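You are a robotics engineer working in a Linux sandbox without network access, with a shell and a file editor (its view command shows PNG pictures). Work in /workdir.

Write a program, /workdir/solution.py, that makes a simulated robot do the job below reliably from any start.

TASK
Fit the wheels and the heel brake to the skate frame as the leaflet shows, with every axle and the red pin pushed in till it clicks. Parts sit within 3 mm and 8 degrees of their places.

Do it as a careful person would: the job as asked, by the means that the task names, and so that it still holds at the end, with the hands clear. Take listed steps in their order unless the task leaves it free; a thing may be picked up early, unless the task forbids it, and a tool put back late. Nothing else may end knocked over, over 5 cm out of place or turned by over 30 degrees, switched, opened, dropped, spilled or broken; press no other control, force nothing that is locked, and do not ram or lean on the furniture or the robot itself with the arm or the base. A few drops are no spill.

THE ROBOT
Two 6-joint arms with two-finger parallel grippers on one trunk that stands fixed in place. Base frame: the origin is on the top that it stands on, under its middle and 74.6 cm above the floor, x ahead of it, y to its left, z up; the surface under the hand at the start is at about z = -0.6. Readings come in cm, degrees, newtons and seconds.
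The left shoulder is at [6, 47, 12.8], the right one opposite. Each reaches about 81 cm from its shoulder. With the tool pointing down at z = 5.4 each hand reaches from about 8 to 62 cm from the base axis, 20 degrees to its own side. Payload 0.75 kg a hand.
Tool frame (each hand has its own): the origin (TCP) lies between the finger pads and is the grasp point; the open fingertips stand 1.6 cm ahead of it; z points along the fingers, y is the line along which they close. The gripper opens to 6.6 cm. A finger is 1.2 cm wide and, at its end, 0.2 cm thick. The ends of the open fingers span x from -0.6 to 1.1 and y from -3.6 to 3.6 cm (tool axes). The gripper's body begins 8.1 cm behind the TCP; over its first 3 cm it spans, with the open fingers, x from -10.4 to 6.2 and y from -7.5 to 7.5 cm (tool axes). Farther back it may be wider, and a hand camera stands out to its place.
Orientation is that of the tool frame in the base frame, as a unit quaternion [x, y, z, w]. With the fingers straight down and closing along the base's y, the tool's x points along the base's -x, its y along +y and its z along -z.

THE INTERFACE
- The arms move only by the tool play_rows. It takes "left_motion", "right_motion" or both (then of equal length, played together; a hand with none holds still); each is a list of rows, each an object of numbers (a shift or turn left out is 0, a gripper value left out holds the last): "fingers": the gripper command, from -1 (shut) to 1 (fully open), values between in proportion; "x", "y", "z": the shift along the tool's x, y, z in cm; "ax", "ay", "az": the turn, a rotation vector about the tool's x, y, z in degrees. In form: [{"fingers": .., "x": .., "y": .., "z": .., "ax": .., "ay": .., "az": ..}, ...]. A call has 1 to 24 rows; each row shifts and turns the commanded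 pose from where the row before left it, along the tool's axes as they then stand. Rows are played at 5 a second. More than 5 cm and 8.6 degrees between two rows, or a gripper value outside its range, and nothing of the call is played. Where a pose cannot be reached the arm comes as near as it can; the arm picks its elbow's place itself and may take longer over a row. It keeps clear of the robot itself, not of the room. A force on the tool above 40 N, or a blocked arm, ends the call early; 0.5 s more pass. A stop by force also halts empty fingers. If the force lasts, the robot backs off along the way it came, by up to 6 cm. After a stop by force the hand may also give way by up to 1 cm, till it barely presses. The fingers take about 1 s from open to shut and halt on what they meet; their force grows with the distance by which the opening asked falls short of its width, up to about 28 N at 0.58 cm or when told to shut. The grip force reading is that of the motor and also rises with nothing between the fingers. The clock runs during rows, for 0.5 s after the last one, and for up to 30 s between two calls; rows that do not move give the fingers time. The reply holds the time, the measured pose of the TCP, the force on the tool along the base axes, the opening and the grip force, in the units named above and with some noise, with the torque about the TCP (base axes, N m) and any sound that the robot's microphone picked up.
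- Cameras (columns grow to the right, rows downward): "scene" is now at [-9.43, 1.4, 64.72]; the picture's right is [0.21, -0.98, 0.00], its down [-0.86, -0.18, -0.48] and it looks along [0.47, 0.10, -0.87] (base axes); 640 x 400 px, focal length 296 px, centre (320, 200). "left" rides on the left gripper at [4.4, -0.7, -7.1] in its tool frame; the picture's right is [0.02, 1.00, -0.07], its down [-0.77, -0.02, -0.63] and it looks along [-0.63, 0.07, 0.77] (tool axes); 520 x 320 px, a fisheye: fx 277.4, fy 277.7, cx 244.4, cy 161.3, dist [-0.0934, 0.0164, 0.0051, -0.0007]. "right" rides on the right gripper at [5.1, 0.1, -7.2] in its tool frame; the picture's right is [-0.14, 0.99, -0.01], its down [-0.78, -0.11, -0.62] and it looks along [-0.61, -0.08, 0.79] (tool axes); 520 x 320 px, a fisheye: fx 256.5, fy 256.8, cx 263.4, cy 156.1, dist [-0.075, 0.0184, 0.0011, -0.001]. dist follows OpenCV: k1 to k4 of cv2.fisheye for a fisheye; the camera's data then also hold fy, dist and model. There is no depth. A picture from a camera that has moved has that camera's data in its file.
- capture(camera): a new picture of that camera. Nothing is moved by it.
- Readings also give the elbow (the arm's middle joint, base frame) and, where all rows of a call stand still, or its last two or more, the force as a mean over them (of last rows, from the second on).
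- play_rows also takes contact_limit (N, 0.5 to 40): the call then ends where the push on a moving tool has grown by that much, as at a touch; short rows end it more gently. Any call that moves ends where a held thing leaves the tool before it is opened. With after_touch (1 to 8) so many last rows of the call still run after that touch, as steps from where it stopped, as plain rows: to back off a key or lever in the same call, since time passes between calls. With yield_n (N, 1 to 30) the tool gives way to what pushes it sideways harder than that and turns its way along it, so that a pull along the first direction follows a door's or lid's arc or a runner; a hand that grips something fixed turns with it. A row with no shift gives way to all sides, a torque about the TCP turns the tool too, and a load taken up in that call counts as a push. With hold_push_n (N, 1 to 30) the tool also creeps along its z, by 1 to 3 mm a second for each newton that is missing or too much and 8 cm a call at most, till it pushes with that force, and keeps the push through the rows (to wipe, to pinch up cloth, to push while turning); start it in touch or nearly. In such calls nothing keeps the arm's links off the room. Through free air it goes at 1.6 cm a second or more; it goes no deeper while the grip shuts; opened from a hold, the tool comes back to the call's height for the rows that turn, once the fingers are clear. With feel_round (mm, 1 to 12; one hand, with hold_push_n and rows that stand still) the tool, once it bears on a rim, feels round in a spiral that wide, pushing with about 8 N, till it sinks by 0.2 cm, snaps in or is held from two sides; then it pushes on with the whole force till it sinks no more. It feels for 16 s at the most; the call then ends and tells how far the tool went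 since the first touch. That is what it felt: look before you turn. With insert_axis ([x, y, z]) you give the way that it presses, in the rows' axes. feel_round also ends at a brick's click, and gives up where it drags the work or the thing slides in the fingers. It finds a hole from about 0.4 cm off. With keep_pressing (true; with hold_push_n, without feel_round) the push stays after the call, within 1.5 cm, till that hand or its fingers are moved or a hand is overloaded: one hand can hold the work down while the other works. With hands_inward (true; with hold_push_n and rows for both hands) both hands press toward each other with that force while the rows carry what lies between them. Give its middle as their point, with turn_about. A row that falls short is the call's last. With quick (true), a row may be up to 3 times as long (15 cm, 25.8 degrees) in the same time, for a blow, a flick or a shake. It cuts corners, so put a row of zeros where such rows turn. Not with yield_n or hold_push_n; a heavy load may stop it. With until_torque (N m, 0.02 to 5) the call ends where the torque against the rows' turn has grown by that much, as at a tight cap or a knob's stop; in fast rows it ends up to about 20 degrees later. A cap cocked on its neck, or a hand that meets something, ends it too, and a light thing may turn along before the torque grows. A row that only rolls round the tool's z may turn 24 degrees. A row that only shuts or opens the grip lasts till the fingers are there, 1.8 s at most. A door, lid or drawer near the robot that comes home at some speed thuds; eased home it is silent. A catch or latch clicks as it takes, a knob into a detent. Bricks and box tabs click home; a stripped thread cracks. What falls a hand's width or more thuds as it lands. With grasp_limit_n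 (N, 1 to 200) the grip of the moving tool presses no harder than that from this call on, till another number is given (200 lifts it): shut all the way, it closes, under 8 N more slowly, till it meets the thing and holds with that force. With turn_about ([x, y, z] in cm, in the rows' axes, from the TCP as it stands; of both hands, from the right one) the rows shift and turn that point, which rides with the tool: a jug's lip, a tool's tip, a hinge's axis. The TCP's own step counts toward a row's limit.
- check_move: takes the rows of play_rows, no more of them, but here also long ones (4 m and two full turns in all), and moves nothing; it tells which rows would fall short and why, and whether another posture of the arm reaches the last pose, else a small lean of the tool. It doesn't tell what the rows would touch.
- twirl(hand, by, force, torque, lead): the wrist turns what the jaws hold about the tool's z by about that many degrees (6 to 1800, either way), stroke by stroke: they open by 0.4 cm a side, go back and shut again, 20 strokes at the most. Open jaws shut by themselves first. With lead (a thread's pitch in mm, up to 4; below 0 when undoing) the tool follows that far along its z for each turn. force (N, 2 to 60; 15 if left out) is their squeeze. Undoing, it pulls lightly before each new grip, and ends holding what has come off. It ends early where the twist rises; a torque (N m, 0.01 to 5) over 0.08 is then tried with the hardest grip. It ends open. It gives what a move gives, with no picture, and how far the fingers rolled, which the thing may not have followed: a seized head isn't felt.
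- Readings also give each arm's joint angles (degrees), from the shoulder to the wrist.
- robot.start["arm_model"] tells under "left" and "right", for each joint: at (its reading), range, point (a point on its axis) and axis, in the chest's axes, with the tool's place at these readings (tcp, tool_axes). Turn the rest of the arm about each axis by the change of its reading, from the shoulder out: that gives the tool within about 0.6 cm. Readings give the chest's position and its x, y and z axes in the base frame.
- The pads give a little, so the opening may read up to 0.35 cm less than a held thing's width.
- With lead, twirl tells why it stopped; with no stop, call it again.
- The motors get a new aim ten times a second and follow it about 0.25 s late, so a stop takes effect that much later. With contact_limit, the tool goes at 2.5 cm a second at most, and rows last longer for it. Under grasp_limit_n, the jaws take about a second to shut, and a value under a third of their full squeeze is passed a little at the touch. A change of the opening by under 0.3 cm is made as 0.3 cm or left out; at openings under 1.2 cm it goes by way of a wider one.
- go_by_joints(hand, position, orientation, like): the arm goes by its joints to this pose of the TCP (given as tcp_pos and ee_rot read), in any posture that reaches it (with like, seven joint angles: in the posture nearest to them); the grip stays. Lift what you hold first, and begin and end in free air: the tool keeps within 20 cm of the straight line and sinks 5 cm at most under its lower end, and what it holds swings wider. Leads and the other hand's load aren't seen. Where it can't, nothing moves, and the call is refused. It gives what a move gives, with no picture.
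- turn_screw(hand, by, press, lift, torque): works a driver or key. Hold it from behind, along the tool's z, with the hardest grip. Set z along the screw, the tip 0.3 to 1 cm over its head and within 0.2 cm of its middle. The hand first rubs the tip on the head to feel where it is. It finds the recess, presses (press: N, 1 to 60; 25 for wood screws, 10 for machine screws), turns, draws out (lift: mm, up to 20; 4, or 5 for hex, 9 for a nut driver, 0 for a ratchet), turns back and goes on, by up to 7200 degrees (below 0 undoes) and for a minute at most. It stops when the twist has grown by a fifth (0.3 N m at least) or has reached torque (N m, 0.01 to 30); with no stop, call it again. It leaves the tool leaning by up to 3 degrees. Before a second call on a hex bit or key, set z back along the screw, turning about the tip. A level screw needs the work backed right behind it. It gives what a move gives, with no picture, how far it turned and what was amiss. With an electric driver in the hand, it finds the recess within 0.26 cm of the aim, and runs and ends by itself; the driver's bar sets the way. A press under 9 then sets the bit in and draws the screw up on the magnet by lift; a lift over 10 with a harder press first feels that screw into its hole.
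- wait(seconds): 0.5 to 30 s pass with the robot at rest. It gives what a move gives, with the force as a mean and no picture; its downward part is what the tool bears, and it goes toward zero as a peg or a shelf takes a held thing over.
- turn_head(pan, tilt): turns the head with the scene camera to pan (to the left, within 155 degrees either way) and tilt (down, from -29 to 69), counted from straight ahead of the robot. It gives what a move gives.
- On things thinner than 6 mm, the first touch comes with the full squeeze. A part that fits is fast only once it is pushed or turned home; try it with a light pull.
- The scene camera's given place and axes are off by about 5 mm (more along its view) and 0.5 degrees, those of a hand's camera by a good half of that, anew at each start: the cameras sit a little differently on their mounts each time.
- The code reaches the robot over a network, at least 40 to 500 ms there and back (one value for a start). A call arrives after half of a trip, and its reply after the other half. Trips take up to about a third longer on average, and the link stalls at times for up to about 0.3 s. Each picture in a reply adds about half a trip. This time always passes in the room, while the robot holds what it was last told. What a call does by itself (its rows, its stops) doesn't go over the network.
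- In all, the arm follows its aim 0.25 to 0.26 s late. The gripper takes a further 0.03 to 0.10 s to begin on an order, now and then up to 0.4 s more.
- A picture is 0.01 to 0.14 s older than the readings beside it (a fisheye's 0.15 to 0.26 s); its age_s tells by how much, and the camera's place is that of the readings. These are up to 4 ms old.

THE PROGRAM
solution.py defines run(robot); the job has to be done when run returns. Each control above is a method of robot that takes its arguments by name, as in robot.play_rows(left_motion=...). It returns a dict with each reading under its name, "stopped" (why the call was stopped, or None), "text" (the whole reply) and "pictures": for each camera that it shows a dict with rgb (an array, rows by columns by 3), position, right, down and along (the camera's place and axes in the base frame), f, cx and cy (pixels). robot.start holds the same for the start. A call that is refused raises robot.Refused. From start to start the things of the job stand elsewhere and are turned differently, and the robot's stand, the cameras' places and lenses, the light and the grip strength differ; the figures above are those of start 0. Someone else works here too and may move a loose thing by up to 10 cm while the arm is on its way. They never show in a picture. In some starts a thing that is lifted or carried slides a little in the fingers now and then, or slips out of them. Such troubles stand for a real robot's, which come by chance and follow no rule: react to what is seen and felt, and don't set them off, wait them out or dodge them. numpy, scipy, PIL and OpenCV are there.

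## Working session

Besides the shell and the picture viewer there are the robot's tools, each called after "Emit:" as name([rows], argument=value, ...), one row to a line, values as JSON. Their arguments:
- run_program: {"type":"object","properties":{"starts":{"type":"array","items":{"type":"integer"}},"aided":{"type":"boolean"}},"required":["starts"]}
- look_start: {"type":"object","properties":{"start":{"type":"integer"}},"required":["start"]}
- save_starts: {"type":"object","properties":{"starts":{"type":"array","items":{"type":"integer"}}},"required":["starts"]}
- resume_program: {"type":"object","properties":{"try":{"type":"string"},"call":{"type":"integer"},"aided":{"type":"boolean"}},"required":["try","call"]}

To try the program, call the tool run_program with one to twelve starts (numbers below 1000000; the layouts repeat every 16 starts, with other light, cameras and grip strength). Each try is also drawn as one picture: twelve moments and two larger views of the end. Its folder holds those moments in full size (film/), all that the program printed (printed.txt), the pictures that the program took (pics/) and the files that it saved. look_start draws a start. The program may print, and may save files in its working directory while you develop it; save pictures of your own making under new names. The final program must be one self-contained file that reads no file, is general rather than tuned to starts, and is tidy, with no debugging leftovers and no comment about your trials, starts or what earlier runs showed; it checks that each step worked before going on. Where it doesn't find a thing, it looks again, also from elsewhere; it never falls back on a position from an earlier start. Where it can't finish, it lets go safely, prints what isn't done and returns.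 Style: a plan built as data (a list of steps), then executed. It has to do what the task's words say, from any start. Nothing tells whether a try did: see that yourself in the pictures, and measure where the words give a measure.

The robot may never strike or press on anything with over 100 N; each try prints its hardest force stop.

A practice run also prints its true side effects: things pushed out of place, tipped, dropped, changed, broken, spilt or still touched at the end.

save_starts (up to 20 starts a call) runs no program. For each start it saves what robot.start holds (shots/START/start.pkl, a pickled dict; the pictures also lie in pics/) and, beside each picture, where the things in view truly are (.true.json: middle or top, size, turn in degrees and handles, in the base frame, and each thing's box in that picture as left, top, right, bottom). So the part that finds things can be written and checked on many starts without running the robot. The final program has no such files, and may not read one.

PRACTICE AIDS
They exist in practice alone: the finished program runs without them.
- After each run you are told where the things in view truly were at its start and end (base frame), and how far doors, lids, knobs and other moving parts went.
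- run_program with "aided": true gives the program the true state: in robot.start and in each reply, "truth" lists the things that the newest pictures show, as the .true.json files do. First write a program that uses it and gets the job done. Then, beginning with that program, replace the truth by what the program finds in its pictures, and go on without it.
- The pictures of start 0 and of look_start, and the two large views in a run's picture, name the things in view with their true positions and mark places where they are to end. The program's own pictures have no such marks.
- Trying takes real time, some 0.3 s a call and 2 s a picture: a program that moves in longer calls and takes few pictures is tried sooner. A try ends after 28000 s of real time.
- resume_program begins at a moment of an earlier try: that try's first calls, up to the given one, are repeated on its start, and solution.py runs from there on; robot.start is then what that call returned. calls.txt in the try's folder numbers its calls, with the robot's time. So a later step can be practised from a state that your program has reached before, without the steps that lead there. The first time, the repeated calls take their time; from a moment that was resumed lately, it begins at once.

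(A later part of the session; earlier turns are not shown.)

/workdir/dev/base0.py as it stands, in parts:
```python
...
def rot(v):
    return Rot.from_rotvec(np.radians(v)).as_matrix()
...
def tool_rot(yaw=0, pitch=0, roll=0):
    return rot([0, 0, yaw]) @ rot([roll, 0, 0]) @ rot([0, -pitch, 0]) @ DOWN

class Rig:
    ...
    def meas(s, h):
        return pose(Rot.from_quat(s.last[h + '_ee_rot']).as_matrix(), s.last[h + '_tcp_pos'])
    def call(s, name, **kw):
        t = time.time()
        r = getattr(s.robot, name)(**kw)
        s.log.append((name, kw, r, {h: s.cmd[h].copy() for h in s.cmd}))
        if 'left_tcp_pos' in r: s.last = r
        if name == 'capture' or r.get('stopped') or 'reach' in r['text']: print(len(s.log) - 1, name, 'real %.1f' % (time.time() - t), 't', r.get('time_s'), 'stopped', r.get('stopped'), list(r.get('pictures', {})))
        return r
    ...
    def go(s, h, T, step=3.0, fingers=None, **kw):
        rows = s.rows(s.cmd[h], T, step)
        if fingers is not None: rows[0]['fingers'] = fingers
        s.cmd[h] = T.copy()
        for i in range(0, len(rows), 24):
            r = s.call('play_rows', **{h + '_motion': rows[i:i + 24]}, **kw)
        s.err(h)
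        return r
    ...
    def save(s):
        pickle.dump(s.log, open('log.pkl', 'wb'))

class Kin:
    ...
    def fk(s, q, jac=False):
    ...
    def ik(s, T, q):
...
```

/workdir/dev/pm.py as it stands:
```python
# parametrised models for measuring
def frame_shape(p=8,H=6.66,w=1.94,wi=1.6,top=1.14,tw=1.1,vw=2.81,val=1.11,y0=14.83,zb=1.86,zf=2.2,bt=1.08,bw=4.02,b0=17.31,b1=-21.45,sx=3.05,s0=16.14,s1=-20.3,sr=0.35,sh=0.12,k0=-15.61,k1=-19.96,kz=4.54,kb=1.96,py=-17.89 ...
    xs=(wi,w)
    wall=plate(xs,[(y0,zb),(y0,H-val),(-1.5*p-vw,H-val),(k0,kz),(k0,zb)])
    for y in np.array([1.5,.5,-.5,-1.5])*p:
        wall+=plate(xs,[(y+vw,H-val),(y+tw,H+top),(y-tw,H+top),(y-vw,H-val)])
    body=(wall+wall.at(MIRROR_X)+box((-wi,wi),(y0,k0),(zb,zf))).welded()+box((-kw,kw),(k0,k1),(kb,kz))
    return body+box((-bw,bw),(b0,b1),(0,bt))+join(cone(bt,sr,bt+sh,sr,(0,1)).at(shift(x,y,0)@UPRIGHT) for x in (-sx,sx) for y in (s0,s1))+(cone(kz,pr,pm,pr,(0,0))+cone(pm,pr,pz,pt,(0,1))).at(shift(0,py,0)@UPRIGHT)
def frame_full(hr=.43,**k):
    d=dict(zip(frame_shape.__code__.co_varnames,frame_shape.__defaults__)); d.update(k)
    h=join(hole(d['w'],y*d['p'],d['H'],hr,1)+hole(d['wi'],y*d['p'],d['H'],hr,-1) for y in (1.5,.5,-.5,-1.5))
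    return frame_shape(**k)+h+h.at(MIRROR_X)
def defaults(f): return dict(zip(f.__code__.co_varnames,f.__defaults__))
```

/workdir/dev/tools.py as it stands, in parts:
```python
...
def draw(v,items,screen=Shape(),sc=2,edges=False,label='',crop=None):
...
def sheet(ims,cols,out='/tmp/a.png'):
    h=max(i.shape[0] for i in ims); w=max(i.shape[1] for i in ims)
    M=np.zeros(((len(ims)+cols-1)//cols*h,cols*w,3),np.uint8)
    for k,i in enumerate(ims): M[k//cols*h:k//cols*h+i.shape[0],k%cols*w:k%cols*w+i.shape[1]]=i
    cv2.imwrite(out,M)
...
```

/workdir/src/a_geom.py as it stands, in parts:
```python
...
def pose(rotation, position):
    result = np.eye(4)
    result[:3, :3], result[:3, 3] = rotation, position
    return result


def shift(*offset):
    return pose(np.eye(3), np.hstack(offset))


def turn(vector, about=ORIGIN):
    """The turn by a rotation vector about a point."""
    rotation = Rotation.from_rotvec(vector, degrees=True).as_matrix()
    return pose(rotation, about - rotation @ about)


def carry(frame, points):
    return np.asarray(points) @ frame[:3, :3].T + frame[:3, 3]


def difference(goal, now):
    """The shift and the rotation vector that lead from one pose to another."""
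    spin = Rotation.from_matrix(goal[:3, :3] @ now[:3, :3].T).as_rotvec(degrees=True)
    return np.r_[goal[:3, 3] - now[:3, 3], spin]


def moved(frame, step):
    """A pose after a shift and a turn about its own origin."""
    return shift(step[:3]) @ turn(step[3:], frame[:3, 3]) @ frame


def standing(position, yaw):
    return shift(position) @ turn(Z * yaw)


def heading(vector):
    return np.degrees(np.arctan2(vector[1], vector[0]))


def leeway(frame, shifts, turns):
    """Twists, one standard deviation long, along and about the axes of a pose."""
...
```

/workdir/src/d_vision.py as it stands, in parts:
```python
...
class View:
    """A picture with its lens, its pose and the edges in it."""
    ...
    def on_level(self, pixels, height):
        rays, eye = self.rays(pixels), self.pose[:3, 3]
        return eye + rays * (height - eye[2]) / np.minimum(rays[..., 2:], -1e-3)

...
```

```bash
cd /workdir; cat >> dev/pm.py <<'EOF'
FP={k:v*7.9/8 for k,v in dict(p=8.000, H=6.650, w=1.983, wi=1.578, top=1.172, tw=1.215, vw=2.882, val=1.092, y0=14.813, zb=1.946, zf=2.414, bt=1.194, bw=4.048, b0=17.299, b1=-21.359, sx=3.046, s0=16.134, s1=-20.262, sr=0.443, sh=0.062, k0=-15.618, k1=-19.928, kz=4.515, kb=1.966, py=-17.921, pz=5.830, pm=5.434, pr=0.418, pt=0.209, kw=1.969, hr=0.441).items()}
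EOF
cat >> dev/tools.py <<'EOF'
def rpose(r,h): return pose(Rotation.from_quat(r[h+'_ee_rot']).as_matrix(),r[h+'_tcp_pos'])
def shots(path):
    L=pickle.load(open(path,'rb')); last=None
    for i,e in enumerate(L):
        if 'left_tcp_pos' in e[2]: last=e[2]
        for h,p in e[2]['pictures'].items(): yield i,h,p,last
EOF
cat > /tmp/t.py <<'EOF'
exec(open('/workdir/dev/tools.py').read())
S=frame_full(**FP); F=standing([31.74,2.01,-.5],-13.55); ims=[]
for i,h,p,r in shots('/workdir/runs/005_start2/log.pkl'):
    v=View(p)
    if h=='scene':
        f=v.fit(S,F,leeway(F,(1,1,.3),(0,0,3))); print('scene',f.share,f.pose[:3,3],heading(f.pose[:3,0]))
    if i==0:
        if h=='right': ims.append(draw(v,[],sc=1.8))
        continue
    f=v.fit(S,F,leeway(v.pose@shift(0,0,8),.6,3)); T=rpose(r,h); Tt=F@inv(f.pose)@T
    print(i,round(f.share,2),r['right_mean force'],difference(Tt,T),(inv(F)@Tt)[:3,3],difference(inv(T)@v.pose,np.eye(4)))
    if i in(79,): ims.append(draw(v,[],sc=1.8))
sheet(ims,2)
EOF
python3 /tmp/t.py
```

```text
scene 0.6686649237479253 [32.14  2.5  -1.03] -13.140414492096332
79 0.64 [-0.74, 0.22, 2.51] [ 0.15 -0.11 -0.02  0.   -0.42 -1.69] [-4.89 -9.84  6.43] [  5.51  -0.01  -7.39 -26.69 -27.78  95.79]
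82 0.64 [-0.22, 0.58, 1.85] [ 0.14 -0.11 -0.03 -0.04 -0.49 -1.71] [-4.45 -9.85  6.4 ] [  5.49  -0.01  -7.38 -26.73 -27.87  95.72]
85 0.66 [-0.63, 0.13, 1.9] [ 0.13 -0.11 -0.02 -0.09 -0.68 -1.72] [-3.9 -9.9  6.4] [  5.5    0.02  -7.38 -26.68 -27.92  95.77]
88 0.66 [-1.05, -1.63, 1.98] [ 0.13 -0.13 -0.04 -0.08 -0.56 -1.72] [-3.48 -9.9   6.29] [  5.52   0.01  -7.42 -26.7  -27.91  95.71]
91 0.67 [-2.36, -0.63, 2.15] [ 0.11 -0.14 -0.02 -0.1  -0.56 -1.73] [-3.32 -9.91  6.31] [  5.49   0.01  -7.37 -26.73 -27.78  95.81]
94 0.67 [-4.51, -1.15, 3.51] [ 0.12 -0.15 -0.03 -0.08 -0.56 -1.71] [-3.3  -9.9   6.28] [  5.51   0.03  -7.38 -26.69 -27.92  95.75]
97 0.65 [-7.54, -4.85, 4.32] [ 0.12 -0.13 -0.02 -0.11 -0.56 -1.75] [-3.3  -9.86  6.27] [  5.5    0.01  -7.38 -26.7  -27.77  95.79]
100 0.66 [-9.26, -4.62, 5.07] [ 0.11 -0.13 -0.02 -0.13 -0.57 -1.72] [-3.3  -9.83  6.26] [  5.52  -0.01  -7.35 -26.8  -27.86  95.77]
103 0.65 [-11.6, -5.56, 6.1] [ 0.1  -0.13 -0.01 -0.13 -0.53 -1.73] [-3.3  -9.8   6.23] [  5.51   0.    -7.34 -26.7  -27.87  95.72]
106 0.64 [-13.89, -6.27, 6.96] [ 0.14 -0.12 -0.04 -0.15 -0.52 -1.73] [-3.28 -9.76  6.16] [  5.5    0.    -7.4  -26.64 -27.81  95.8 ]
109 0.64 [-16.1, -7.87, 8.02] [ 0.11 -0.14 -0.03 -0.13 -0.45 -1.76] [-3.29 -9.78  6.16] [  5.49   0.04  -7.39 -26.66 -27.9   95.8 ]
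112 0.65 [-18.88, -8.95, 9.25] [ 0.11 -0.13 -0.02 -0.15 -0.46 -1.76] [-3.29 -9.78  6.17] [  5.5    0.01  -7.37 -26.75 -27.77  95.7 ]
115 0.64 [-21.2, -11.86, 10.25] [ 0.1  -0.13 -0.05 -0.1  -0.41 -1.71] [-3.28 -9.76  6.14] [  5.48   0.01  -7.39 -26.69 -27.84  95.73]
118 0.64 [-18.25, -8.22, 9.41] [ 0.11 -0.14 -0.04 -0.1  -0.42 -1.71] [-3.27 -9.77  6.15] [  5.49   0.02  -7.39 -26.68 -27.84  95.73]
121 0.64 [-14.79, -6.61, 8.01] [ 0.1  -0.13 -0.05 -0.12 -0.45 -1.72] [-3.29 -9.75  6.14] [  5.47  -0.    -7.4  -26.75 -27.73  95.8 ]
124 0.64 [-13.2, -6.25, 6.21] [ 0.11 -0.13 -0.02 -0.12 -0.45 -1.71] [-3.28 -9.74  6.16] [  5.49   0.01  -7.37 -26.71 -27.85  95.79]
127 0.64 [-11.48, -4.14, 4.96] [ 0.11 -0.15 -0.03 -0.11 -0.53 -1.72] [-3.28 -9.76  6.15] [  5.49   0.04  -7.38 -26.69 -27.88  95.8 ]
130 0.64 [-8.4, -3.29, 3.41] [ 0.11 -0.11 -0.03 -0.15 -0.53 -1.72] [-3.3  -9.72  6.15] [  5.47  -0.01  -7.37 -26.71 -27.74  95.83]
133 0.65 [-5.73, 0.08, 1.9] [ 0.11 -0.14 -0.04 -0.15 -0.61 -1.74] [-3.3  -9.73  6.13] [  5.48   0.02  -7.38 -26.63 -27.84  95.85]
136 0.64 [-3.08, 2.36, -0.01] [ 0.14 -0.15 -0.03 -0.11 -0.59 -1.71] [-3.28 -9.74  6.14] [  5.52   0.03  -7.38 -26.74 -27.86  95.79]
139 0.65 [-1.15, 1.51, 0.38] [ 0.13 -0.15 -0.01 -0.1  -0.53 -1.74] [-3.3  -9.76  6.19] [  5.5    0.03  -7.37 -26.67 -27.75  95.83]
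142 0.65 [0.58, 1.97, 1.6] [ 0.13 -0.14 -0.03 -0.06 -0.54 -1.71] [-3.32 -9.8   6.22] [  5.48  -0.    -7.38 -26.77 -27.84  95.76]
145 0.65 [0.76, 1.1, 1.3] [ 0.13 -0.16 -0.03 -0.08 -0.63 -1.72] [-3.56 -9.93  6.18] [  5.5    0.02  -7.39 -26.75 -27.78  95.7 ]
148 0.65 [1.28, 2.44, 1.13] [ 0.13 -0.13 -0.02 -0.04 -0.61 -1.7 ] [-4.04 -9.95  6.11] [  5.49  -0.    -7.36 -26.78 -27.78  95.77]
151 0.64 [0.58, 1.51, 0.75] [ 0.13 -0.13 -0.02  0.02 -0.43 -1.67] [-4.55 -9.97  6.12] [  5.48   0.02  -7.38 -26.68 -27.81  95.78]
```

View /tmp/a.png

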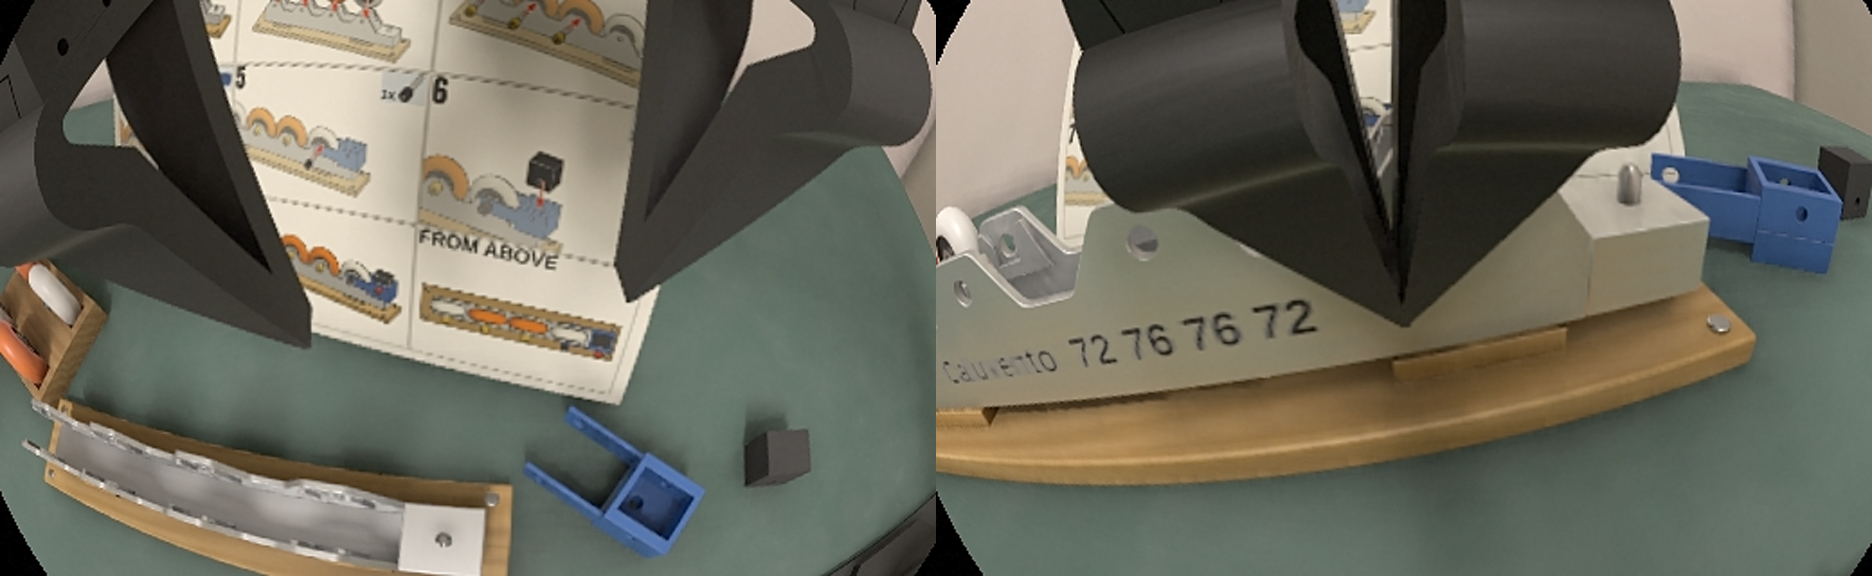

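```bash
cd /workdir
cat > /tmp/t.py <<'EOF'
exec(open('/workdir/dev/tools.py').read())
S=frame_full(**FP)
C={0:((378,302),(608,308)),1:((1288,256),(1521,289)),2:((402,930),(597,978)),3:((1375,865),(1556,913)),4:((367,380),(556,346)),5:((1347,279),(1535,329)),6:((337,909),(575,954)),7:((1304,842),(1528,894)),8:((417,251),(634,294)),9:((1406,283),(1614,285)),10:((388,916),(630,894)),11:((1338,883),(1533,914)),12:((373,305),(547,266)),13:((1335,262),(1558,303)),14:((428,853),(609,932)),15:((1285,854),(1508,897))}
out={}
for s,(a,b) in C.items():
    st=pickle.load(open(f'/workdir/shots/{s}/start.pkl','rb')); v=View(st['pictures']['scene'])
    t=json.load(open(f'/workdir/shots/{s}/pics/000_scene.true.json'))['things']
    z=[x for x in t if x['name']=='axle rest'][0]['foot_top_z'][0]
    A,B=[v.on_level([(u%960)/1.5,(w%600)/1.5],z+1.2) for u,w in (a,b)]
    F=standing([*((A+B)/2)[:2],z],heading(B-A)+90)@shift(4,2,0)
    f=v.fit(S,F,leeway(F,(1,1,0),(0,0,3))); print(s,round(f.share,2),f.pose[:3,3],round(heading(f.pose[:3,0]),1))
    out[s]=[round(float(x),2) for x in [*f.pose[:3,3],heading(f.pose[:3,0])]]+[t[0]['centre']]
open('/workdir/dev/frames.py','w').write('FRAMES='+repr(out)+'\n')
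EOF
python3 /tmp/t.py
cat > dev/e3.py <<'EOF'

def run(robot):
    g = Rig(robot); g.err = lambda h: None
    tr = {}
    for t in robot.start['truth']: tr.setdefault(t['name'], t)
    rng = np.random.default_rng(int(robot.start['left_tcp_pos'][0] * 100))
    try:
        g.go('left', pose(tool_rot(), [25, 45, 25])); g.go('right', pose(tool_rot(), [25, -45, 25]))
        g.call('turn_head', pan=0, tilt=58); r = g.call('capture', camera='scene')
        for t in r['truth'][::-1]: tr[t['name']] = t
        f = min(FRAMES.values(), key=lambda f: np.linalg.norm(np.subtract(f[4], tr['white wheel']['centre'])[:2]))
        yaw = f[3]; F = pose(rot([0, 0, yaw]), f[:3])
        def visit(h, T, up=17):
            K = Kin(robot.start, h); q = K.ik(T, np.array(g.last[h + '_joint angles'])[K.idx])
            U = T.copy(); U[2, 3] = max(U[2, 3], up)
            if q is None or not 15 < q[4] < 115 or K.ik(U, q) is None: return False
            A = g.cmd[h].copy(); A[2, 3] = max(A[2, 3], up); g.go(h, A, 4); g.go(h, U, 4); g.go(h, T)
            if np.linalg.norm(g.meas(h)[:3, 3] - T[:3, 3]) > 1.2: g.cmd[h] = g.meas(h)
            g.call('wait', seconds=0.5); g.call('capture', camera=h); return True
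        def at(h, name, dyaw, pitch, dist):
            t = tr[name]; y = (t['yaw'] + 180) % 180 - 90 + dyaw; R = tool_rot(y, pitch); C = g.cam[h]
            return visit(h, pose(R, np.array(t['centre']) - R @ (C[:3, 3] + dist * C[:3, 2])))
        for h, s in (('left', 1), ('right', -1)):
            g.go(h, pose(tool_rot(0, -20), [25, 45 * s, 22]))
            for o in (.4, -.1, -.55, -1, 1):
                g.call('play_rows', **{h + '_motion': [{'fingers': o}, {}, {}]}); g.call('capture', camera=h)
            n = 0
            for k in range(200):
                if n >= 16: break
                if n % 2: T = pose(tool_rot(rng.uniform(-30, 30), rng.uniform(-5, 35), -s * rng.uniform(-10, 45)), [rng.uniform(-12, -6), rng.uniform(-18, 14), rng.uniform(8, 11)])
                else: T = pose(tool_rot(-s * rng.uniform(60, 110), rng.uniform(-15, 35), rng.uniform(-15, 15)), [rng.uniform(-3, 1), rng.uniform(-20, 14), rng.uniform(10.5, 13)])
                n += visit(h, F @ T, 14)
            if h == 'left':
                for a in ((0, 0, 21), (-90, 0, 21), (-90, -20, 18), (-45, 10, 22)): at(h, 'wheel rack', *a)
                at(h, 'white wheel', -90, 0, 14); at(h, 'orange wheel', -60, 0, 14)
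            else:
                for a in ((0, 0, 14), (90, 0, 14), (90, -20, 12), (45, 15, 14)): at(h, 'brake holder', *a)
                for a in ((0, 10, 13), (70, 0, 13)): at(h, 'brake pad', *a)
                for a in ((0, 0, 15), (0, 25, 15), (70, 0, 14)): at(h, 'axle rest', *a)
                at(h, 'red pin', 0, 15, 13); at(h, 'red pin', 80, 25, 13)
            A = g.cmd[h].copy(); A[2, 3] = 20; g.go(h, A)
            g.go(h, pose(tool_rot(), [25, 45 * s, 25]))
        for pan, tilt in ((30, 55), (-30, 55), (0, 45), (0, 68)):
            g.call('turn_head', pan=pan, tilt=tilt); g.call('capture', camera='scene')
    finally:
        g.save()
EOF
sed -i "s/if name == 'capture' or r.get('stopped')/if r.get('stopped')/" dev/base0.py
cat dev/base0.py dev/frames.py dev/e3.py > solution.py; df -h /workdir | tail -1
```

```text
0 0.66 [28.1   9.25 -0.6 ] 9.4
1 0.61 [34.85  9.06 -0.8 ] -8.9
2 0.64 [31.85  2.58 -0.5 ] -13.2
3 0.64 [28.05 21.   -0.  ] 11.4
4 0.64 [30.64  2.77 -0.1 ] 9.1
5 0.65 [34.24  9.9  -0.9 ] -8.7
6 0.66 [25.64 16.67 -0.1 ] 1.9
7 0.66 [34.   12.24 -0.1 ] -8.7
8 0.66 [33.46  3.35 -0.9 ] -3.7
9 0.63 [37.84 -3.23 -0.4 ] 6.9
10 0.64 [30.95  0.94 -0.8 ] 10.3
11 0.65 [32.77 16.38 -1.  ] 3.9
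12 0.58 [34.33 -1.61 -0.8 ] 7.8
13 0.58 [37.7   9.38 -1.  ] -5.1
14 0.62 [29.01  7.99 -0.1 ] -10.4
15 0.65 [34.3  11.69 -0.6 ] -10.7
/dev/vda        252G  1.5G   80G   2% /
```

Emit:
run_program(starts=[1,4,6,8,10], aided=true)

```text
start 1: the program ran to its end; ended at 426 s after 283 calls; force stops 0; side effects: none; picture: runs/006_start1/film.png
truly, at the start (base frame, cm): white wheel middle [34.8, 31.4, 3.3], turned 58.0 degrees; orange wheel middle [29.0, 35.0, 3.6], turned 58.0 degrees; orange wheel middle [39.7, 39.2, 3.6], turned -122.0 degrees; white wheel middle [33.9, 42.8, 3.3], turned 58.0 degrees; brake holder middle [36.0, -21.9, 1.0], turned -100.0 degrees; brake pad middle [47.1, -17.1, 1.1], turned -69.0 degrees; gold axle middle [24.4, -21.0, 1.2], turned -118.0 degrees; gold axle middle [22.5, -24.6, 1.2], turned -118.0 degrees; gold axle middle [20.6, -28.1, 1.2], turned -118.0 degrees; black axle middle [19.0, -31.8, 1.2], turned -118.0 degrees; red pin middle [17.2, -35.3, 1.1], turned -118.0 degrees; skate leaflet middle [60.2, 7.9, 12.4], turned -81.0 degrees; axle rest middle [20.4, -28.0, 0.2], turned -118.0 degrees; wheel rack middle [34.4, 37.1, 0.5], turned -122.0 degrees
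truly, at the end (base frame, cm): white wheel middle [34.8, 31.4, 3.3], turned 58.0 degrees; orange wheel middle [29.0, 35.0, 3.6], turned 58.0 degrees; orange wheel middle [39.7, 39.2, 3.6], turned -122.0 degrees; white wheel middle [33.9, 42.8, 3.3], turned 58.0 degrees; brake holder middle [36.0, -21.9, 1.0], turned -100.0 degrees; brake pad middle [47.1, -17.1, 1.1], turned -69.0 degrees; gold axle middle [24.4, -21.0, 1.2], turned -118.0 degrees; gold axle middle [22.5, -24.6, 1.2], turned -118.0 degrees; gold axle middle [20.6, -28.1, 1.2], turned -118.0 degrees; black axle middle [19.0, -31.8, 1.2], turned -118.0 degrees; red pin middle [17.2, -35.3, 1.1], turned -118.0 degrees; wheel rack middle [34.4, 37.1, 0.5], turned -122.0 degrees; axle rest middle [20.4, -28.0, 0.2], turned -118.0 degrees
266 play_rows real 0.6 t 405.6 stopped None []
270 play_rows real 1.0 t 411.4 stopped stopped in row 11 (right hand): the arm was blocked (upper arm on something outside); the commanded pose is now the measured one []
271 play_rows real 0.7 t 412.9 stopped None []

start 4: the program ran to its end; ended at 460 s after 283 calls; force stops 0; side effects: none; picture: runs/006_start4/film.png
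truly, at the start (base frame, cm): white wheel middle [28.0, 27.2, 4.1], turned 103.0 degrees; orange wheel middle [21.4, 25.6, 4.3], turned 103.0 degrees; orange wheel middle [26.0, 36.1, 4.3], turned 103.0 degrees; white wheel middle [19.3, 34.9, 4.1], turned -77.0 degrees; brake holder middle [35.5, -24.4, 1.8], turned -114.0 degrees; brake pad middle [51.7, -30.7, 1.8], turned -94.0 degrees; gold axle middle [23.6, -24.6, 1.9], turned -73.0 degrees; gold axle middle [24.7, -28.5, 1.9], turned -73.0 degrees; gold axle middle [25.9, -32.3, 1.9], turned -73.0 degrees; black axle middle [27.4, -36.0, 1.9], turned -73.0 degrees; red pin middle [28.5, -39.9, 1.8], turned -73.0 degrees; skate leaflet middle [58.2, -0.1, 13.2], turned -92.0 degrees; axle rest middle [25.6, -32.4, 1.0], turned -73.0 degrees; wheel rack middle [23.7, 31.0, 1.2], turned -77.0 degrees
truly, at the end (base frame, cm): white wheel middle [28.0, 27.2, 4.1], turned 103.0 degrees; orange wheel middle [21.4, 25.6, 4.3], turned 103.0 degrees; orange wheel middle [26.0, 36.1, 4.3], turned 103.0 degrees; white wheel middle [19.3, 34.9, 4.1], turned -77.0 degrees; brake holder middle [35.5, -24.4, 1.8], turned -114.0 degrees; brake pad middle [51.7, -30.7, 1.8], turned -94.0 degrees; gold axle middle [23.6, -24.6, 1.9], turned -73.0 degrees; gold axle middle [24.7, -28.5, 1.9], turned -73.0 degrees; gold axle middle [25.9, -32.3, 1.9], turned -73.0 degrees; black axle middle [27.4, -36.0, 1.9], turned -73.0 degrees; red pin middle [28.5, -39.9, 1.8], turned -73.0 degrees; axle rest middle [25.6, -32.4, 1.0], turned -73.0 degrees; wheel rack middle [23.7, 31.0, 1.2], turned -77.0 degrees

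start 6: the program ran to its end; ended at 381 s after 283 calls; force stops 0; side effects: none; picture: runs/006_start6/film.png
truly, at the start (base frame, cm): white wheel middle [26.9, 46.1, 4.1], turned 74.0 degrees; orange wheel middle [20.3, 47.9, 4.3], turned 74.0 degrees; orange wheel middle [29.3, 54.9, 4.3], turned 74.0 degrees; white wheel middle [22.8, 56.8, 4.1], turned 74.0 degrees; brake holder middle [38.5, -11.3, 1.8], turned -66.0 degrees; brake pad middle [31.1, -7.3, 1.8], turned -88.0 degrees; gold axle middle [23.8, -14.1, 1.9], turned -87.0 degrees; gold axle middle [24.0, -18.1, 1.9], turned -87.0 degrees; gold axle middle [24.2, -22.1, 1.9], turned -87.0 degrees; black axle middle [24.8, -26.1, 1.9], turned -87.0 degrees; red pin middle [25.0, -30.1, 1.8], turned -87.0 degrees; skate leaflet middle [55.9, 7.7, 13.2], turned -81.0 degrees; axle rest middle [24.0, -22.1, 1.0], turned -87.0 degrees; wheel rack middle [24.9, 51.5, 1.2], turned -106.0 degrees
truly, at the end (base frame, cm): white wheel middle [26.9, 46.1, 4.1], turned 74.0 degrees; orange wheel middle [20.3, 47.9, 4.3], turned 74.0 degrees; orange wheel middle [29.3, 54.9, 4.3], turned 74.0 degrees; white wheel middle [22.8, 56.8, 4.1], turned 74.0 degrees; brake holder middle [38.5, -11.3, 1.8], turned -66.0 degrees; brake pad middle [31.1, -7.3, 1.8], turned -88.0 degrees; gold axle middle [23.8, -14.1, 1.9], turned -87.0 degrees; gold axle middle [24.0, -18.1, 1.9], turned -87.0 degrees; gold axle middle [24.2, -22.1, 1.9], turned -87.0 degrees; black axle middle [24.8, -26.1, 1.9], turned -87.0 degrees; red pin middle [25.0, -30.1, 1.8], turned -87.0 degrees; wheel rack middle [24.9, 51.5, 1.2], turned -106.0 degrees; axle rest middle [24.0, -22.1, 1.0], turned -87.0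 degrees
123 play_rows real 0.4 t 162.9 stopped None []

start 8: the program ran to its end; ended at 398 s after 283 calls; force stops 0; side effects: none; picture: runs/006_start8/film.png
truly, at the start (base frame, cm): white wheel middle [41.4, 31.6, 3.2], turned 79.0 degrees; orange wheel middle [34.7, 32.7, 3.5], turned 79.0 degrees; orange wheel middle [43.0, 40.6, 3.5], turned 79.0 degrees; white wheel middle [36.4, 41.9, 3.2], turned 79.0 degrees; brake holder middle [35.3, -29.9, 0.9], turned -106.0 degrees; brake pad middle [55.0, -27.1, 1.0], turned -101.0 degrees; gold axle middle [10.6, -15.2, 1.1], turned -78.0 degrees; gold axle middle [11.5, -19.1, 1.1], turned -78.0 degrees; gold axle middle [12.4, -23.0, 1.1], turned -78.0 degrees; black axle middle [13.6, -26.8, 1.1], turned -78.0 degrees; red pin middle [14.4, -30.7, 1.0], turned -78.0 degrees; axle rest middle [12.1, -23.0, 0.1], turned -78.0 degrees; skate leaflet middle [61.0, 3.2, 12.3], turned -104.0 degrees; wheel rack middle [38.9, 36.8, 0.4], turned -101.0 degrees
truly, at the end (base frame, cm): white wheel middle [41.4, 31.6, 3.2], turned 79.0 degrees; orange wheel middle [34.7, 32.7, 3.5], turned 79.0 degrees; orange wheel middle [43.0, 40.6, 3.5], turned 79.0 degrees; white wheel middle [36.4, 41.9, 3.2], turned 79.0 degrees; brake holder middle [35.3, -29.9, 0.9], turned -106.0 degrees; brake pad middle [55.0, -27.1, 1.0], turned -101.0 degrees; gold axle middle [10.6, -15.2, 1.1], turned -78.0 degrees; gold axle middle [11.5, -19.1, 1.1], turned -78.0 degrees; gold axle middle [12.4, -23.0, 1.1], turned -78.0 degrees; black axle middle [13.6, -26.8, 1.1], turned -78.0 degrees; red pin middle [14.4, -30.7, 1.0], turned -78.0 degrees; wheel rack middle [38.9, 36.8, 0.4], turned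 -101.0 degrees; axle rest middle [12.1, -23.0, 0.1], turned -78.0 degrees
266 play_rows real 0.6 t 375.8 stopped None []
271 play_rows real 0.5 t 383.5 stopped None []

start 10: the program ran to its end; ended at 432 s after 283 calls; force stops 0; side effects: none; picture: runs/006_start10/film.png
truly, at the start (base frame, cm): white wheel middle [32.9, 31.2, 3.4], turned 115.0 degrees; orange wheel middle [26.8, 28.3, 3.6], turned 115.0 degrees; orange wheel middle [29.1, 39.5, 3.6], turned 115.0 degrees; white wheel middle [22.9, 36.8, 3.4], turned 115.0 degrees; brake holder middle [39.0, -24.6, 1.0], turned -60.0 degrees; brake pad middle [52.1, -29.2, 1.1], turned -92.0 degrees; gold axle middle [23.5, -22.6, 1.2], turned -85.0 degrees; gold axle middle [23.8, -26.5, 1.2], turned -85.0 degrees; gold axle middle [24.2, -30.5, 1.2], turned -85.0 degrees; black axle middle [24.8, -34.5, 1.2], turned -85.0 degrees; red pin middle [25.2, -38.5, 1.1], turned -85.0 degrees; axle rest middle [23.9, -30.6, 0.2], turned -85.0 degrees; wheel rack middle [27.9, 34.0, 0.5], turned -65.0 degrees; skate leaflet middle [62.9, 3.1, 12.4], turned -65.0 degrees
truly, at the end (base frame, cm): white wheel middle [32.9, 31.2, 3.4], turned 115.0 degrees; orange wheel middle [26.8, 28.3, 3.6], turned 115.0 degrees; orange wheel middle [29.1, 39.5, 3.6], turned 115.0 degrees; white wheel middle [22.9, 36.8, 3.4], turned 115.0 degrees; brake holder middle [39.0, -24.6, 1.0], turned -60.0 degrees; brake pad middle [52.1, -29.2, 1.1], turned -92.0 degrees; gold axle middle [23.5, -22.6, 1.2], turned -85.0 degrees; gold axle middle [23.8, -26.5, 1.2], turned -85.0 degrees; gold axle middle [24.2, -30.5, 1.2], turned -85.0 degrees; black axle middle [24.8, -34.5, 1.2], turned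 -85.0 degrees; red pin middle [25.2, -38.5, 1.1], turned -85.0 degrees; wheel rack middle [27.9, 34.0, 0.5], turned -65.0 degrees; axle rest middle [23.9, -30.6, 0.2], turned -85.0 degrees
```

```bash
cd /workdir; cat > /tmp/t.py <<'EOF'
exec(open('/workdir/dev/tools.py').read()); exec(open('/workdir/dev/frames.py').read())
for s,ii in ((1,(266,269,270,271)),(6,(123,)),(8,(266,271))):
    L=pickle.load(open(f'/workdir/runs/006_start{s}/log.pkl','rb'))
    for i in ii:
        r=L[i][2]; print(s,i,[l for l in r['text'].split('\n') if 'reach' in l],r['right_elbow'],r['right_tcp_pos'],r['right_joint angles'])
S=frame_full(**FP); D={}
for s in (1,4,6,8,10):
    F=standing(FRAMES[s][:3],FRAMES[s][3]); n={'left':0,'right':0}; D[s]=[]
    for i,h,p,r in shots(f'/workdir/runs/006_start{s}/log.pkl'):
        if h=='scene':
            v=View(p); f=v.fit(S,F,leeway(F,(1,1,0),(0,0,3))); print('scene',s,r['head pan, tilt'],round(f.share,2),f.pose[:3,3],round(heading(f.pose[:3,0]),1)); continue
        if i==0: continue
        n[h]+=1
        if not 5<n[h]<=21: continue
        v=View(p); f=v.fit(S,F,leeway(v.pose@shift(0,0,8),.6,3)); T=rpose(r,h)
        D[s].append((i,h,np.array(r[h+'_joint angles']),T,f.pose,f.share))
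        if s in (1,) : print(s,h,round(f.share,2),D[s][-1][2],difference(F@inv(f.pose)@T,T))
pickle.dump(D,open('/workdir/dev/D.pkl','wb'))
EOF
python3 /tmp/t.py
```

```text
1 266 ["right hand out of reach, approached as far as the arm can: row 4 (row 4: the arm would meet the robot's body; short by 0.7 cm and 0.0 degrees)"] [4.09, -55.79, 42.0] [14.14, -33.08, 6.57] [77.6, -28.4, 0.0, 150.9, -16.5, 61.2, 114.1]
1 269 [] [3.2, -60.11, 40.31] [14.1, -33.44, 16.39] [77.7, -37.1, 0.0, 136.0, -14.6, 85.1, 107.9]
1 270 [] [0.88, -68.38, 34.1] [14.12, -36.25, 16.45] [76.6, -57.1, 0.0, 145.0, -16.0, 79.5, 55.2]
1 271 ["right hand out of reach, approached as far as the arm can: row 3 (row 3: the arm would meet the robot's body; short by 2.2 cm and 0.0 degrees)"] [2.0, -68.39, 34.2] [13.95, -36.2, 10.27] [79.4, -56.7, 0.0, 157.1, -18.3, 67.5, 63.3]
6 123 ["left hand out of reach, approached as far as the arm can: row 3 (row 3: the arm would meet the robot's body; short by 1.2 cm and 0.0 degrees)"] [-4.71, -47.88, 41.5] [25.11, -45.02, 24.8] [4.9, -31.7, 0.0, 115.4, 0.9, 96.1, 5.0]
8 266 ["right hand out of reach, approached as far as the arm can: row 5 (row 5: the arm would meet the robot's body; short by 2.1 cm and 0.0 degrees)"] [5.62, -59.09, 40.91] [11.65, -31.89, 6.63] [88.1, -34.6, 0.0, 154.6, -17.8, 57.1, 85.3]
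8 271 ["right hand out of reach, approached as far as the arm can: row 4 (row 4: the arm would meet the robot's body; short by 0.3 cm and 0.0 degrees)"] [-9.2, -53.6, 38.5] [15.19, -34.59, 6.9] [23.4, -44.0, 0.0, 160.7, 27.5, 56.9, -82.6]
scene 1 [1.8, 61.2] 0.61 [34.87  9.12 -0.8 ] -8.9
scene 1 [-0.1, 58.1] 0.6 [34.85  8.98 -0.8 ] -8.7
1 left 0.82 [ 52.3  22.2   0.   85.1  29.8  52.  -74.2] [-0.99  0.5   0.01  0.14  1.6   1.17]
1 left 0.61 [ 72.   13.4   0.   98.1 -18.9  60.7  71.3] [-0.65  1.37 -0.27  0.26  0.87  1.76]
1 left 0.78 [ 37.6  10.7   0.  105.1  33.   48.9 -72.8] [-0.84  0.67  0.01 -0.48  1.49  1.33]
1 left 0.79 [ 43.9 -17.7   0.  142.1  10.4  20.8  51.8] [-0.54  1.39 -0.36 -0.41  1.83  1.26]
1 left 0.83 [ 52.2  15.9   0.   98.4  30.3  39.9 -58.3] [-0.84  0.62 -0.07 -0.26  1.62  1.33]
1 left 0.61 [ 53.9   1.9   0.  116.7   8.6  41.4  37.6] [-0.66  1.24 -0.33  0.04  1.42  1.42]
1 left 0.69 [ 53.8   9.3   0.  102.   -5.5  42.7 -17.8] [-0.63  0.89 -0.24 -0.25  1.3   1.69]
1 left 0.48 [ 56.1  -8.8   0.  131.6 -18.4  44.2  42.2] [-0.55  1.41 -0.27 -0.1   1.18  1.83]
1 left 0.78 [ 34.3  11.3   0.   97.6  15.6  70.7 -87. ] [-1.04  0.65 -0.1  -0.15  1.39  1.47]
1 left 0.67 [ 63.7  11.6   0.  100.   -3.   68.2  85.2] [-0.85  1.53 -0.24  0.41  1.05  1.55]
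1 left 0.87 [ 58.9  36.5   0.   57.8   2.5  76.4 -27.6] [-0.84  0.76 -0.24 -0.09  1.02  1.41]
1 left 0.54 [63.5 28.1  0.  83.3 26.2 42.  22.2] [-0.66  0.77 -0.25  0.49  1.87  1.31]
1 left 0.79 [ 49.7   8.6   0.  105.4 -15.   59.4 -52.1] [-0.9   1.08 -0.39 -0.43  0.64  1.73]
1 left 0.48 [ 81.3  24.7   0.   89.2 -33.3  44.2 109. ] [-0.36  1.29 -0.2   0.19  1.81  1.7 ]
1 left 0.7 [ 42.7  15.    0.   93.7  24.6  66.1 -85.1] [-1.05  0.75 -0.03 -0.29  1.48  1.35]
1 left 0.58 [ 70.1   5.8   0.  114.7 -28.6  49.5  58.7] [-0.54  1.39 -0.28  0.04  0.54  1.99]
1 right 0.76 [ 55.4  26.    0.   77.7  10.1  65.6 -20.7] [-1.15  0.14  0.47  1.68 -0.08  2.84]
1 right 0.48 [70.3 45.7  0.  46.9 -8.4 93.2 77.4] [-1.5   0.77  0.4   0.47  2.32  3.38]
1 right 0.78 [ 52.7   9.5   0.  103.1  10.6  47.8 -45.8] [-1.09 -0.04  0.37  1.1  -0.53  2.35]
1 right 0.55 [ 71.9  43.3   0.   53.9  -9.7  57.6 108.1] [-1.31  0.78  0.52 -0.04  0.19  2.96]
1 right 0.71 [ 57.5  33.    0.   64.9  11.1  74.1 -20.8] [-1.07  0.23  0.5   1.93  0.31  3.05]
1 right 0.57 [ 73.7  38.3   0.   67.4 -23.1  47.3  93. ] [-1.47  0.56  0.21 -0.9  -0.33  2.49]
1 right 0.73 [ 55.   28.1   0.   72.2   8.3  89.6 -26.3] [-1.17  0.26  0.5   2.59  1.29  3.04]
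1 right 0.55 [ 73.6  33.9   0.   69.4 -15.8  59.2  87.9] [-1.6   0.57  0.31 -0.51  0.33  2.91]
1 right 0.72 [ 58.6  34.9   0.   64.8  23.5  55.2 -46.1] [-0.7   0.23  0.51  1.69 -1.05  2.13]
1 right 0.51 [65.1 29.9  0.  80.3 29.9 35.5 48.7] [-1.01  0.43  0.69  1.25 -1.31  1.58]
1 right 0.74 [ 57.3   7.7   0.  107.1  -4.8  44.  -31.7] [-1.19 -0.07  0.27  0.43 -0.03  2.54]
1 right 0.63 [68.8 19.3  0.  92.   0.5 51.6 99.2] [-1.44  0.61  0.54  0.7   0.61  2.85]
1 right 0.63 [ 64.4  15.3   0.   95.8 -22.2  51.9  20.6] [-1.4   0.02  0.12 -0.41  1.02  2.66]
1 right 0.57 [ 73.7  38.8   0.   62.6 -20.5  52.3  79.3] [-1.42  0.51  0.24 -0.69  0.03  2.68]
1 right 0.78 [55.1 18.6  0.  88.8  5.5 61.8 -5.3] [-1.37  0.16  0.4   1.27  0.05  2.8 ]
1 right 0.57 [ 77.7  38.5   0.   63.8 -31.9  53.5 123.6] [-1.41  0.72  0.25 -1.44  0.55  2.48]
scene 1 [29.8, 55.1] 0.61 [34.67  8.9  -0.8 ] -8.7
scene 1 [-30.0, 55.1] 0.6 [35.28  9.25 -0.8 ] -8.8
scene 1 [-0.1, 45.0] 0.61 [34.89  8.96 -0.8 ] -8.8
scene 1 [0.0, 67.9] 0.61 [34.86  9.07 -0.8 ] -8.9
scene 4 [-3.4, 51.6] 0.64 [30.65  2.73 -0.1 ] 9.1
scene 4 [0.0, 57.9] 0.65 [30.6   2.66 -0.1 ] 9.0
scene 4 [30.0, 55.0] 0.63 [30.41  3.1  -0.1 ] 9.1
scene 4 [-30.1, 55.0] 0.68 [30.67  2.42 -0.1 ] 9.4
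scene 4 [-0.1, 44.9] 0.66 [30.69  2.88 -0.1 ] 9.4
scene 4 [-0.1, 68.0] 0.66 [30.51  2.42 -0.1 ] 9.3
scene 6 [14.4, 58.4] 0.65 [25.65 16.68 -0.1 ] 1.9
scene 6 [-0.1, 58.0] 0.63 [25.49 16.74 -0.1 ] 1.9
scene 6 [29.9, 55.1] 0.66 [25.81 16.66 -0.1 ] 1.9
scene 6 [-29.9, 55.1] 0.65 [25.29 16.96 -0.1 ] 2.0
scene 6 [-0.1, 45.1] 0.62 [25.5  16.73 -0.1 ] 1.8
scene 6 [0.0, 67.9] 0.62 [25.53 16.7  -0.1 ] 1.9
scene 8 [11.2, 62.8] 0.66 [33.46  3.36 -0.9 ] -3.7
scene 8 [0.1, 58.1] 0.67 [33.48  3.26 -0.9 ] -3.6
scene 8 [30.0, 55.0] 0.68 [33.36  3.57 -0.9 ] -3.5
scene 8 [-30.0, 55.0] 0.67 [33.41  2.99 -0.9 ] -3.6
scene 8 [0.0, 45.1] 0.65 [33.45  3.36 -0.9 ] -3.5
scene 8 [0.0, 68.0] 0.67 [33.46  3.19 -0.9 ] -3.5
scene 10 [4.1, 60.0] 0.64 [30.95  0.92 -0.8 ] 10.3
scene 10 [0.0, 57.9] 0.65 [30.91  0.95 -0.8 ] 10.3
scene 10 [29.9, 55.1] 0.66 [31.08  0.87 -0.8 ] 10.4
scene 10 [-30.0, 55.1] 0.68 [30.84  1.12 -0.8 ] 10.2
scene 10 [-0.1, 45.0] 0.64 [30.79  0.95 -0.8 ] 10.4
scene 10 [-0.1, 68.1] 0.63 [31.    0.89 -0.8 ] 10.3
```

```bash
cd /workdir; cat > /tmp/t.py <<'EOF'
import sys; sys.path.insert(0,'/workdir/dev')
from base0 import Kin
exec(open('/workdir/dev/tools.py').read()); exec(open('/workdir/dev/frames.py').read())
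from scipy.optimize import least_squares
D=pickle.load(open('/workdir/dev/D.pkl','rb'))
def grav(K,q):
    T=np.eye(4);A=[];P=[]
    for d,a,p in zip(q-K.at,K.ax,K.pt):
        A.append(T[:3,:3]@a);P.append(carry(T,p));T=T@turn(a*d,p)
    T=T@K.T0
    ms=[(1,.8,.5*(P[1]+P[2])),(2,.75,P[3]),(4,.75,.6*P[4]+.4*T[:3,3])]
    return np.array([sum(m*np.cross(c-P[j],-Z)@A[j]*.0981 for k,m,c in ms if k>=j) for j in range(6)])
for s in D:
    st=pickle.load(open(f'/workdir/shots/{s}/start.pkl','rb')); F0=standing(FRAMES[s][:3],FRAMES[s][3])
    for h in ('left','right'):
        K=Kin(st,h); d=[(x[2][K.idx],x[3],x[4],grav(K,x[2][K.idx])) for x in D[s] if x[1]==h]
        for name,sig in (('off',[3]*6+[.3]*3+[.4]*3+[1,1,.3,1e-4,1e-4,.5]+[1e-4]*6),('sag',[3]*6+[.3]*3+[.4]*3+[1,1,.3,1e-4,1e-4,.5]+[1e-4,1,1,1,1,1e-4])):
            sig=np.array(sig)
            def res(z):
                x=z*sig; r=[]
                for q,T,Fo,g in d:
                    Tt=K.fk(q+x[:6]+x[18:24]*g)@inv(K.fk(q))@T@moved(np.eye(4),x[6:12])
                    r.append(difference(moved(F0,x[12:18])@inv(Fo)@T,Tt)/[.03,.03,.03,.1,.1,.1])
                return np.r_[np.ravel(r),z]
            o=least_squares(res,np.zeros(24),loss='soft_l1',max_nfev=15); r=res(o.x)[:-24].reshape(-1,6)*[.03,.03,.03,.1,.1,.1]; x=o.x*sig
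            print(s,h[0],name,'rms',np.sqrt((r**2).mean(0)),'dq',x[:6],'cam',x[6:9],'F',x[[12,13,14,17]],x[19:23] if name=='sag' else '')
EOF
python3 /tmp/t.py
```

```text
1 l off rms [0.04 0.11 0.04 0.1  0.19 0.1 ] dq [ 0.01 -0.08  0.26  0.91  0.5   1.24] cam [-0.26  0.14  0.43] F [ 0.62 -1.12 -0.22 -0.01] 
1 l sag rms [0.04 0.09 0.05 0.12 0.19 0.1 ] dq [0.01 0.03 2.05 0.87 0.45 1.28] cam [-0.29  0.12  0.42] F [ 0.68 -1.21 -0.25  0.01] [ 0.02 -0.57 -0.08  0.53]
1 r off rms [0.08 0.06 0.04 0.13 0.21 0.09] dq [-0.23 -0.76  0.83  1.88 -0.6  -3.88] cam [ 0.45  0.08 -0.14] F [ 0.62 -0.49 -0.09  0.22] 
1 r sag rms [0.15 0.16 0.04 0.3  0.28 0.51] dq [ 0.43 -1.02  0.38  1.65 -0.72 -3.51] cam [ 0.23  0.11 -0.05] F [ 0.31 -0.13 -0.04  0.08] [ 0.02  0.13  0.05 -0.07]
4 l off rms [0.04 0.14 0.03 0.16 0.27 0.17] dq [-0.22 -0.42  0.17  2.84  1.66 -4.52] cam [ 0.21  0.07 -0.07] F [-1.55 -0.29 -0.07  0.32] 
4 l sag rms [0.04 0.14 0.04 0.15 0.3  0.13] dq [-0.25 -0.38  0.31  2.84  1.71 -4.64] cam [ 0.2   0.08 -0.07] F [-1.52 -0.3  -0.07  0.32] [ 0.01 -0.08  0.09 -0.13]
4 r off rms [0.06 0.08 0.04 0.18 0.19 0.14] dq [-1.4  -0.07  0.59  2.35 -0.33 -2.63] cam [ 0.01  0.17 -0.15] F [ 0.06 -0.   -0.38  0.03] 
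4 r sag rms [0.04 0.07 0.04 0.19 0.19 0.11] dq [-1.26 -0.61  2.47  2.3  -0.09 -2.47] cam [ 0.02  0.19 -0.28] F [-0.1  -0.03 -0.15 -0.02] [ 0.05 -0.51  0.43 -0.54]
6 l off rms [0.03 0.07 0.04 0.24 0.13 0.07] dq [ 0.98  0.14  0.06 -1.7  -0.5   0.35] cam [ 0.11 -0.01  0.01] F [ 0.21  0.74  0.08 -0.04] 
6 l sag rms [0.03 0.07 0.04 0.22 0.13 0.06] dq [ 0.93  0.29  0.72 -1.7  -0.46  0.3 ] cam [ 0.11 -0.04  0.01] F [ 0.26  0.67  0.1  -0.03] [-0.01 -0.24 -0.42 -0.12]
6 r off rms [0.06 0.17 0.07 0.08 0.22 0.17] dq [ 0.63 -0.06  0.65 -2.55 -0.86  1.62] cam [ 0.22  0.07 -0.01] F [0.63 0.58 0.02 0.11] 
6 r sag rms [0.05 0.1  0.07 0.15 0.26 0.22] dq [ 0.47 -0.08 -0.02 -2.25 -0.45  1.09] cam [0.32 0.13 0.05] F [0.66 0.62 0.04 0.11] [ 0.02  0.06  0.03 -0.04]
8 l off rms [0.04 0.09 0.05 0.19 0.23 0.15] dq [ 1.1   0.29  0.46 -2.4  -1.17  3.69] cam [ 0.19 -0.19  0.05] F [-0.69  0.11 -0.39  0.18] 
8 l sag rms [0.06 0.13 0.04 0.24 0.36 0.17] dq [ 0.78  0.52 -0.06 -2.43 -0.74  3.14] cam [ 0.1  -0.08 -0.02] F [-0.24  0.09 -0.04  0.06] [-0.01 -0.06 -0.02  0.04]
8 r off rms [0.06 0.09 0.03 0.12 0.27 0.07] dq [-1.15 -0.   -0.13  2.3   0.32  2.83] cam [-0.09 -0.12  0.59] F [-0.27  0.17 -0.01 -0.01] 
8 r sag rms [0.06 0.08 0.03 0.08 0.25 0.07] dq [-1.22 -0.27  1.31  2.29  0.51  2.79] cam [-0.09 -0.09  0.48] F [-0.24  0.15  0.17 -0.03] [ 0.04 -0.45 -0.34 -0.38]
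10 l off rms [0.08 0.05 0.05 0.11 0.18 0.1 ] dq [ 0.21 -0.11  0.7   0.5  -1.53  1.92] cam [ 0.07  0.17 -0.28] F [ 0.19  0.12 -0.28 -0.08] 
10 l sag rms [0.16 0.08 0.08 0.16 0.23 0.07] dq [ 0.19 -0.64  0.2   0.3  -1.01  1.98] cam [ 0.03  0.1  -0.06] F [ 0.26  0.05 -0.02 -0.05] [0.03 0.05 0.05 0.  ]
10 r off rms [0.04 0.09 0.05 0.13 0.26 0.11] dq [ 0.41 -0.3   0.19 -0.63 -3.49 -0.18] cam [ 0.45 -0.04  0.43] F [1.01 0.05 0.08 0.17] 
10 r sag rms [0.05 0.06 0.07 0.14 0.19 0.1 ] dq [ 0.39 -0.53  1.89 -0.65 -3.29 -0.2 ] cam [0.48 0.01 0.33] F [1.   0.02 0.16 0.19] [ 0.04 -0.51 -0.22 -0.53]
```

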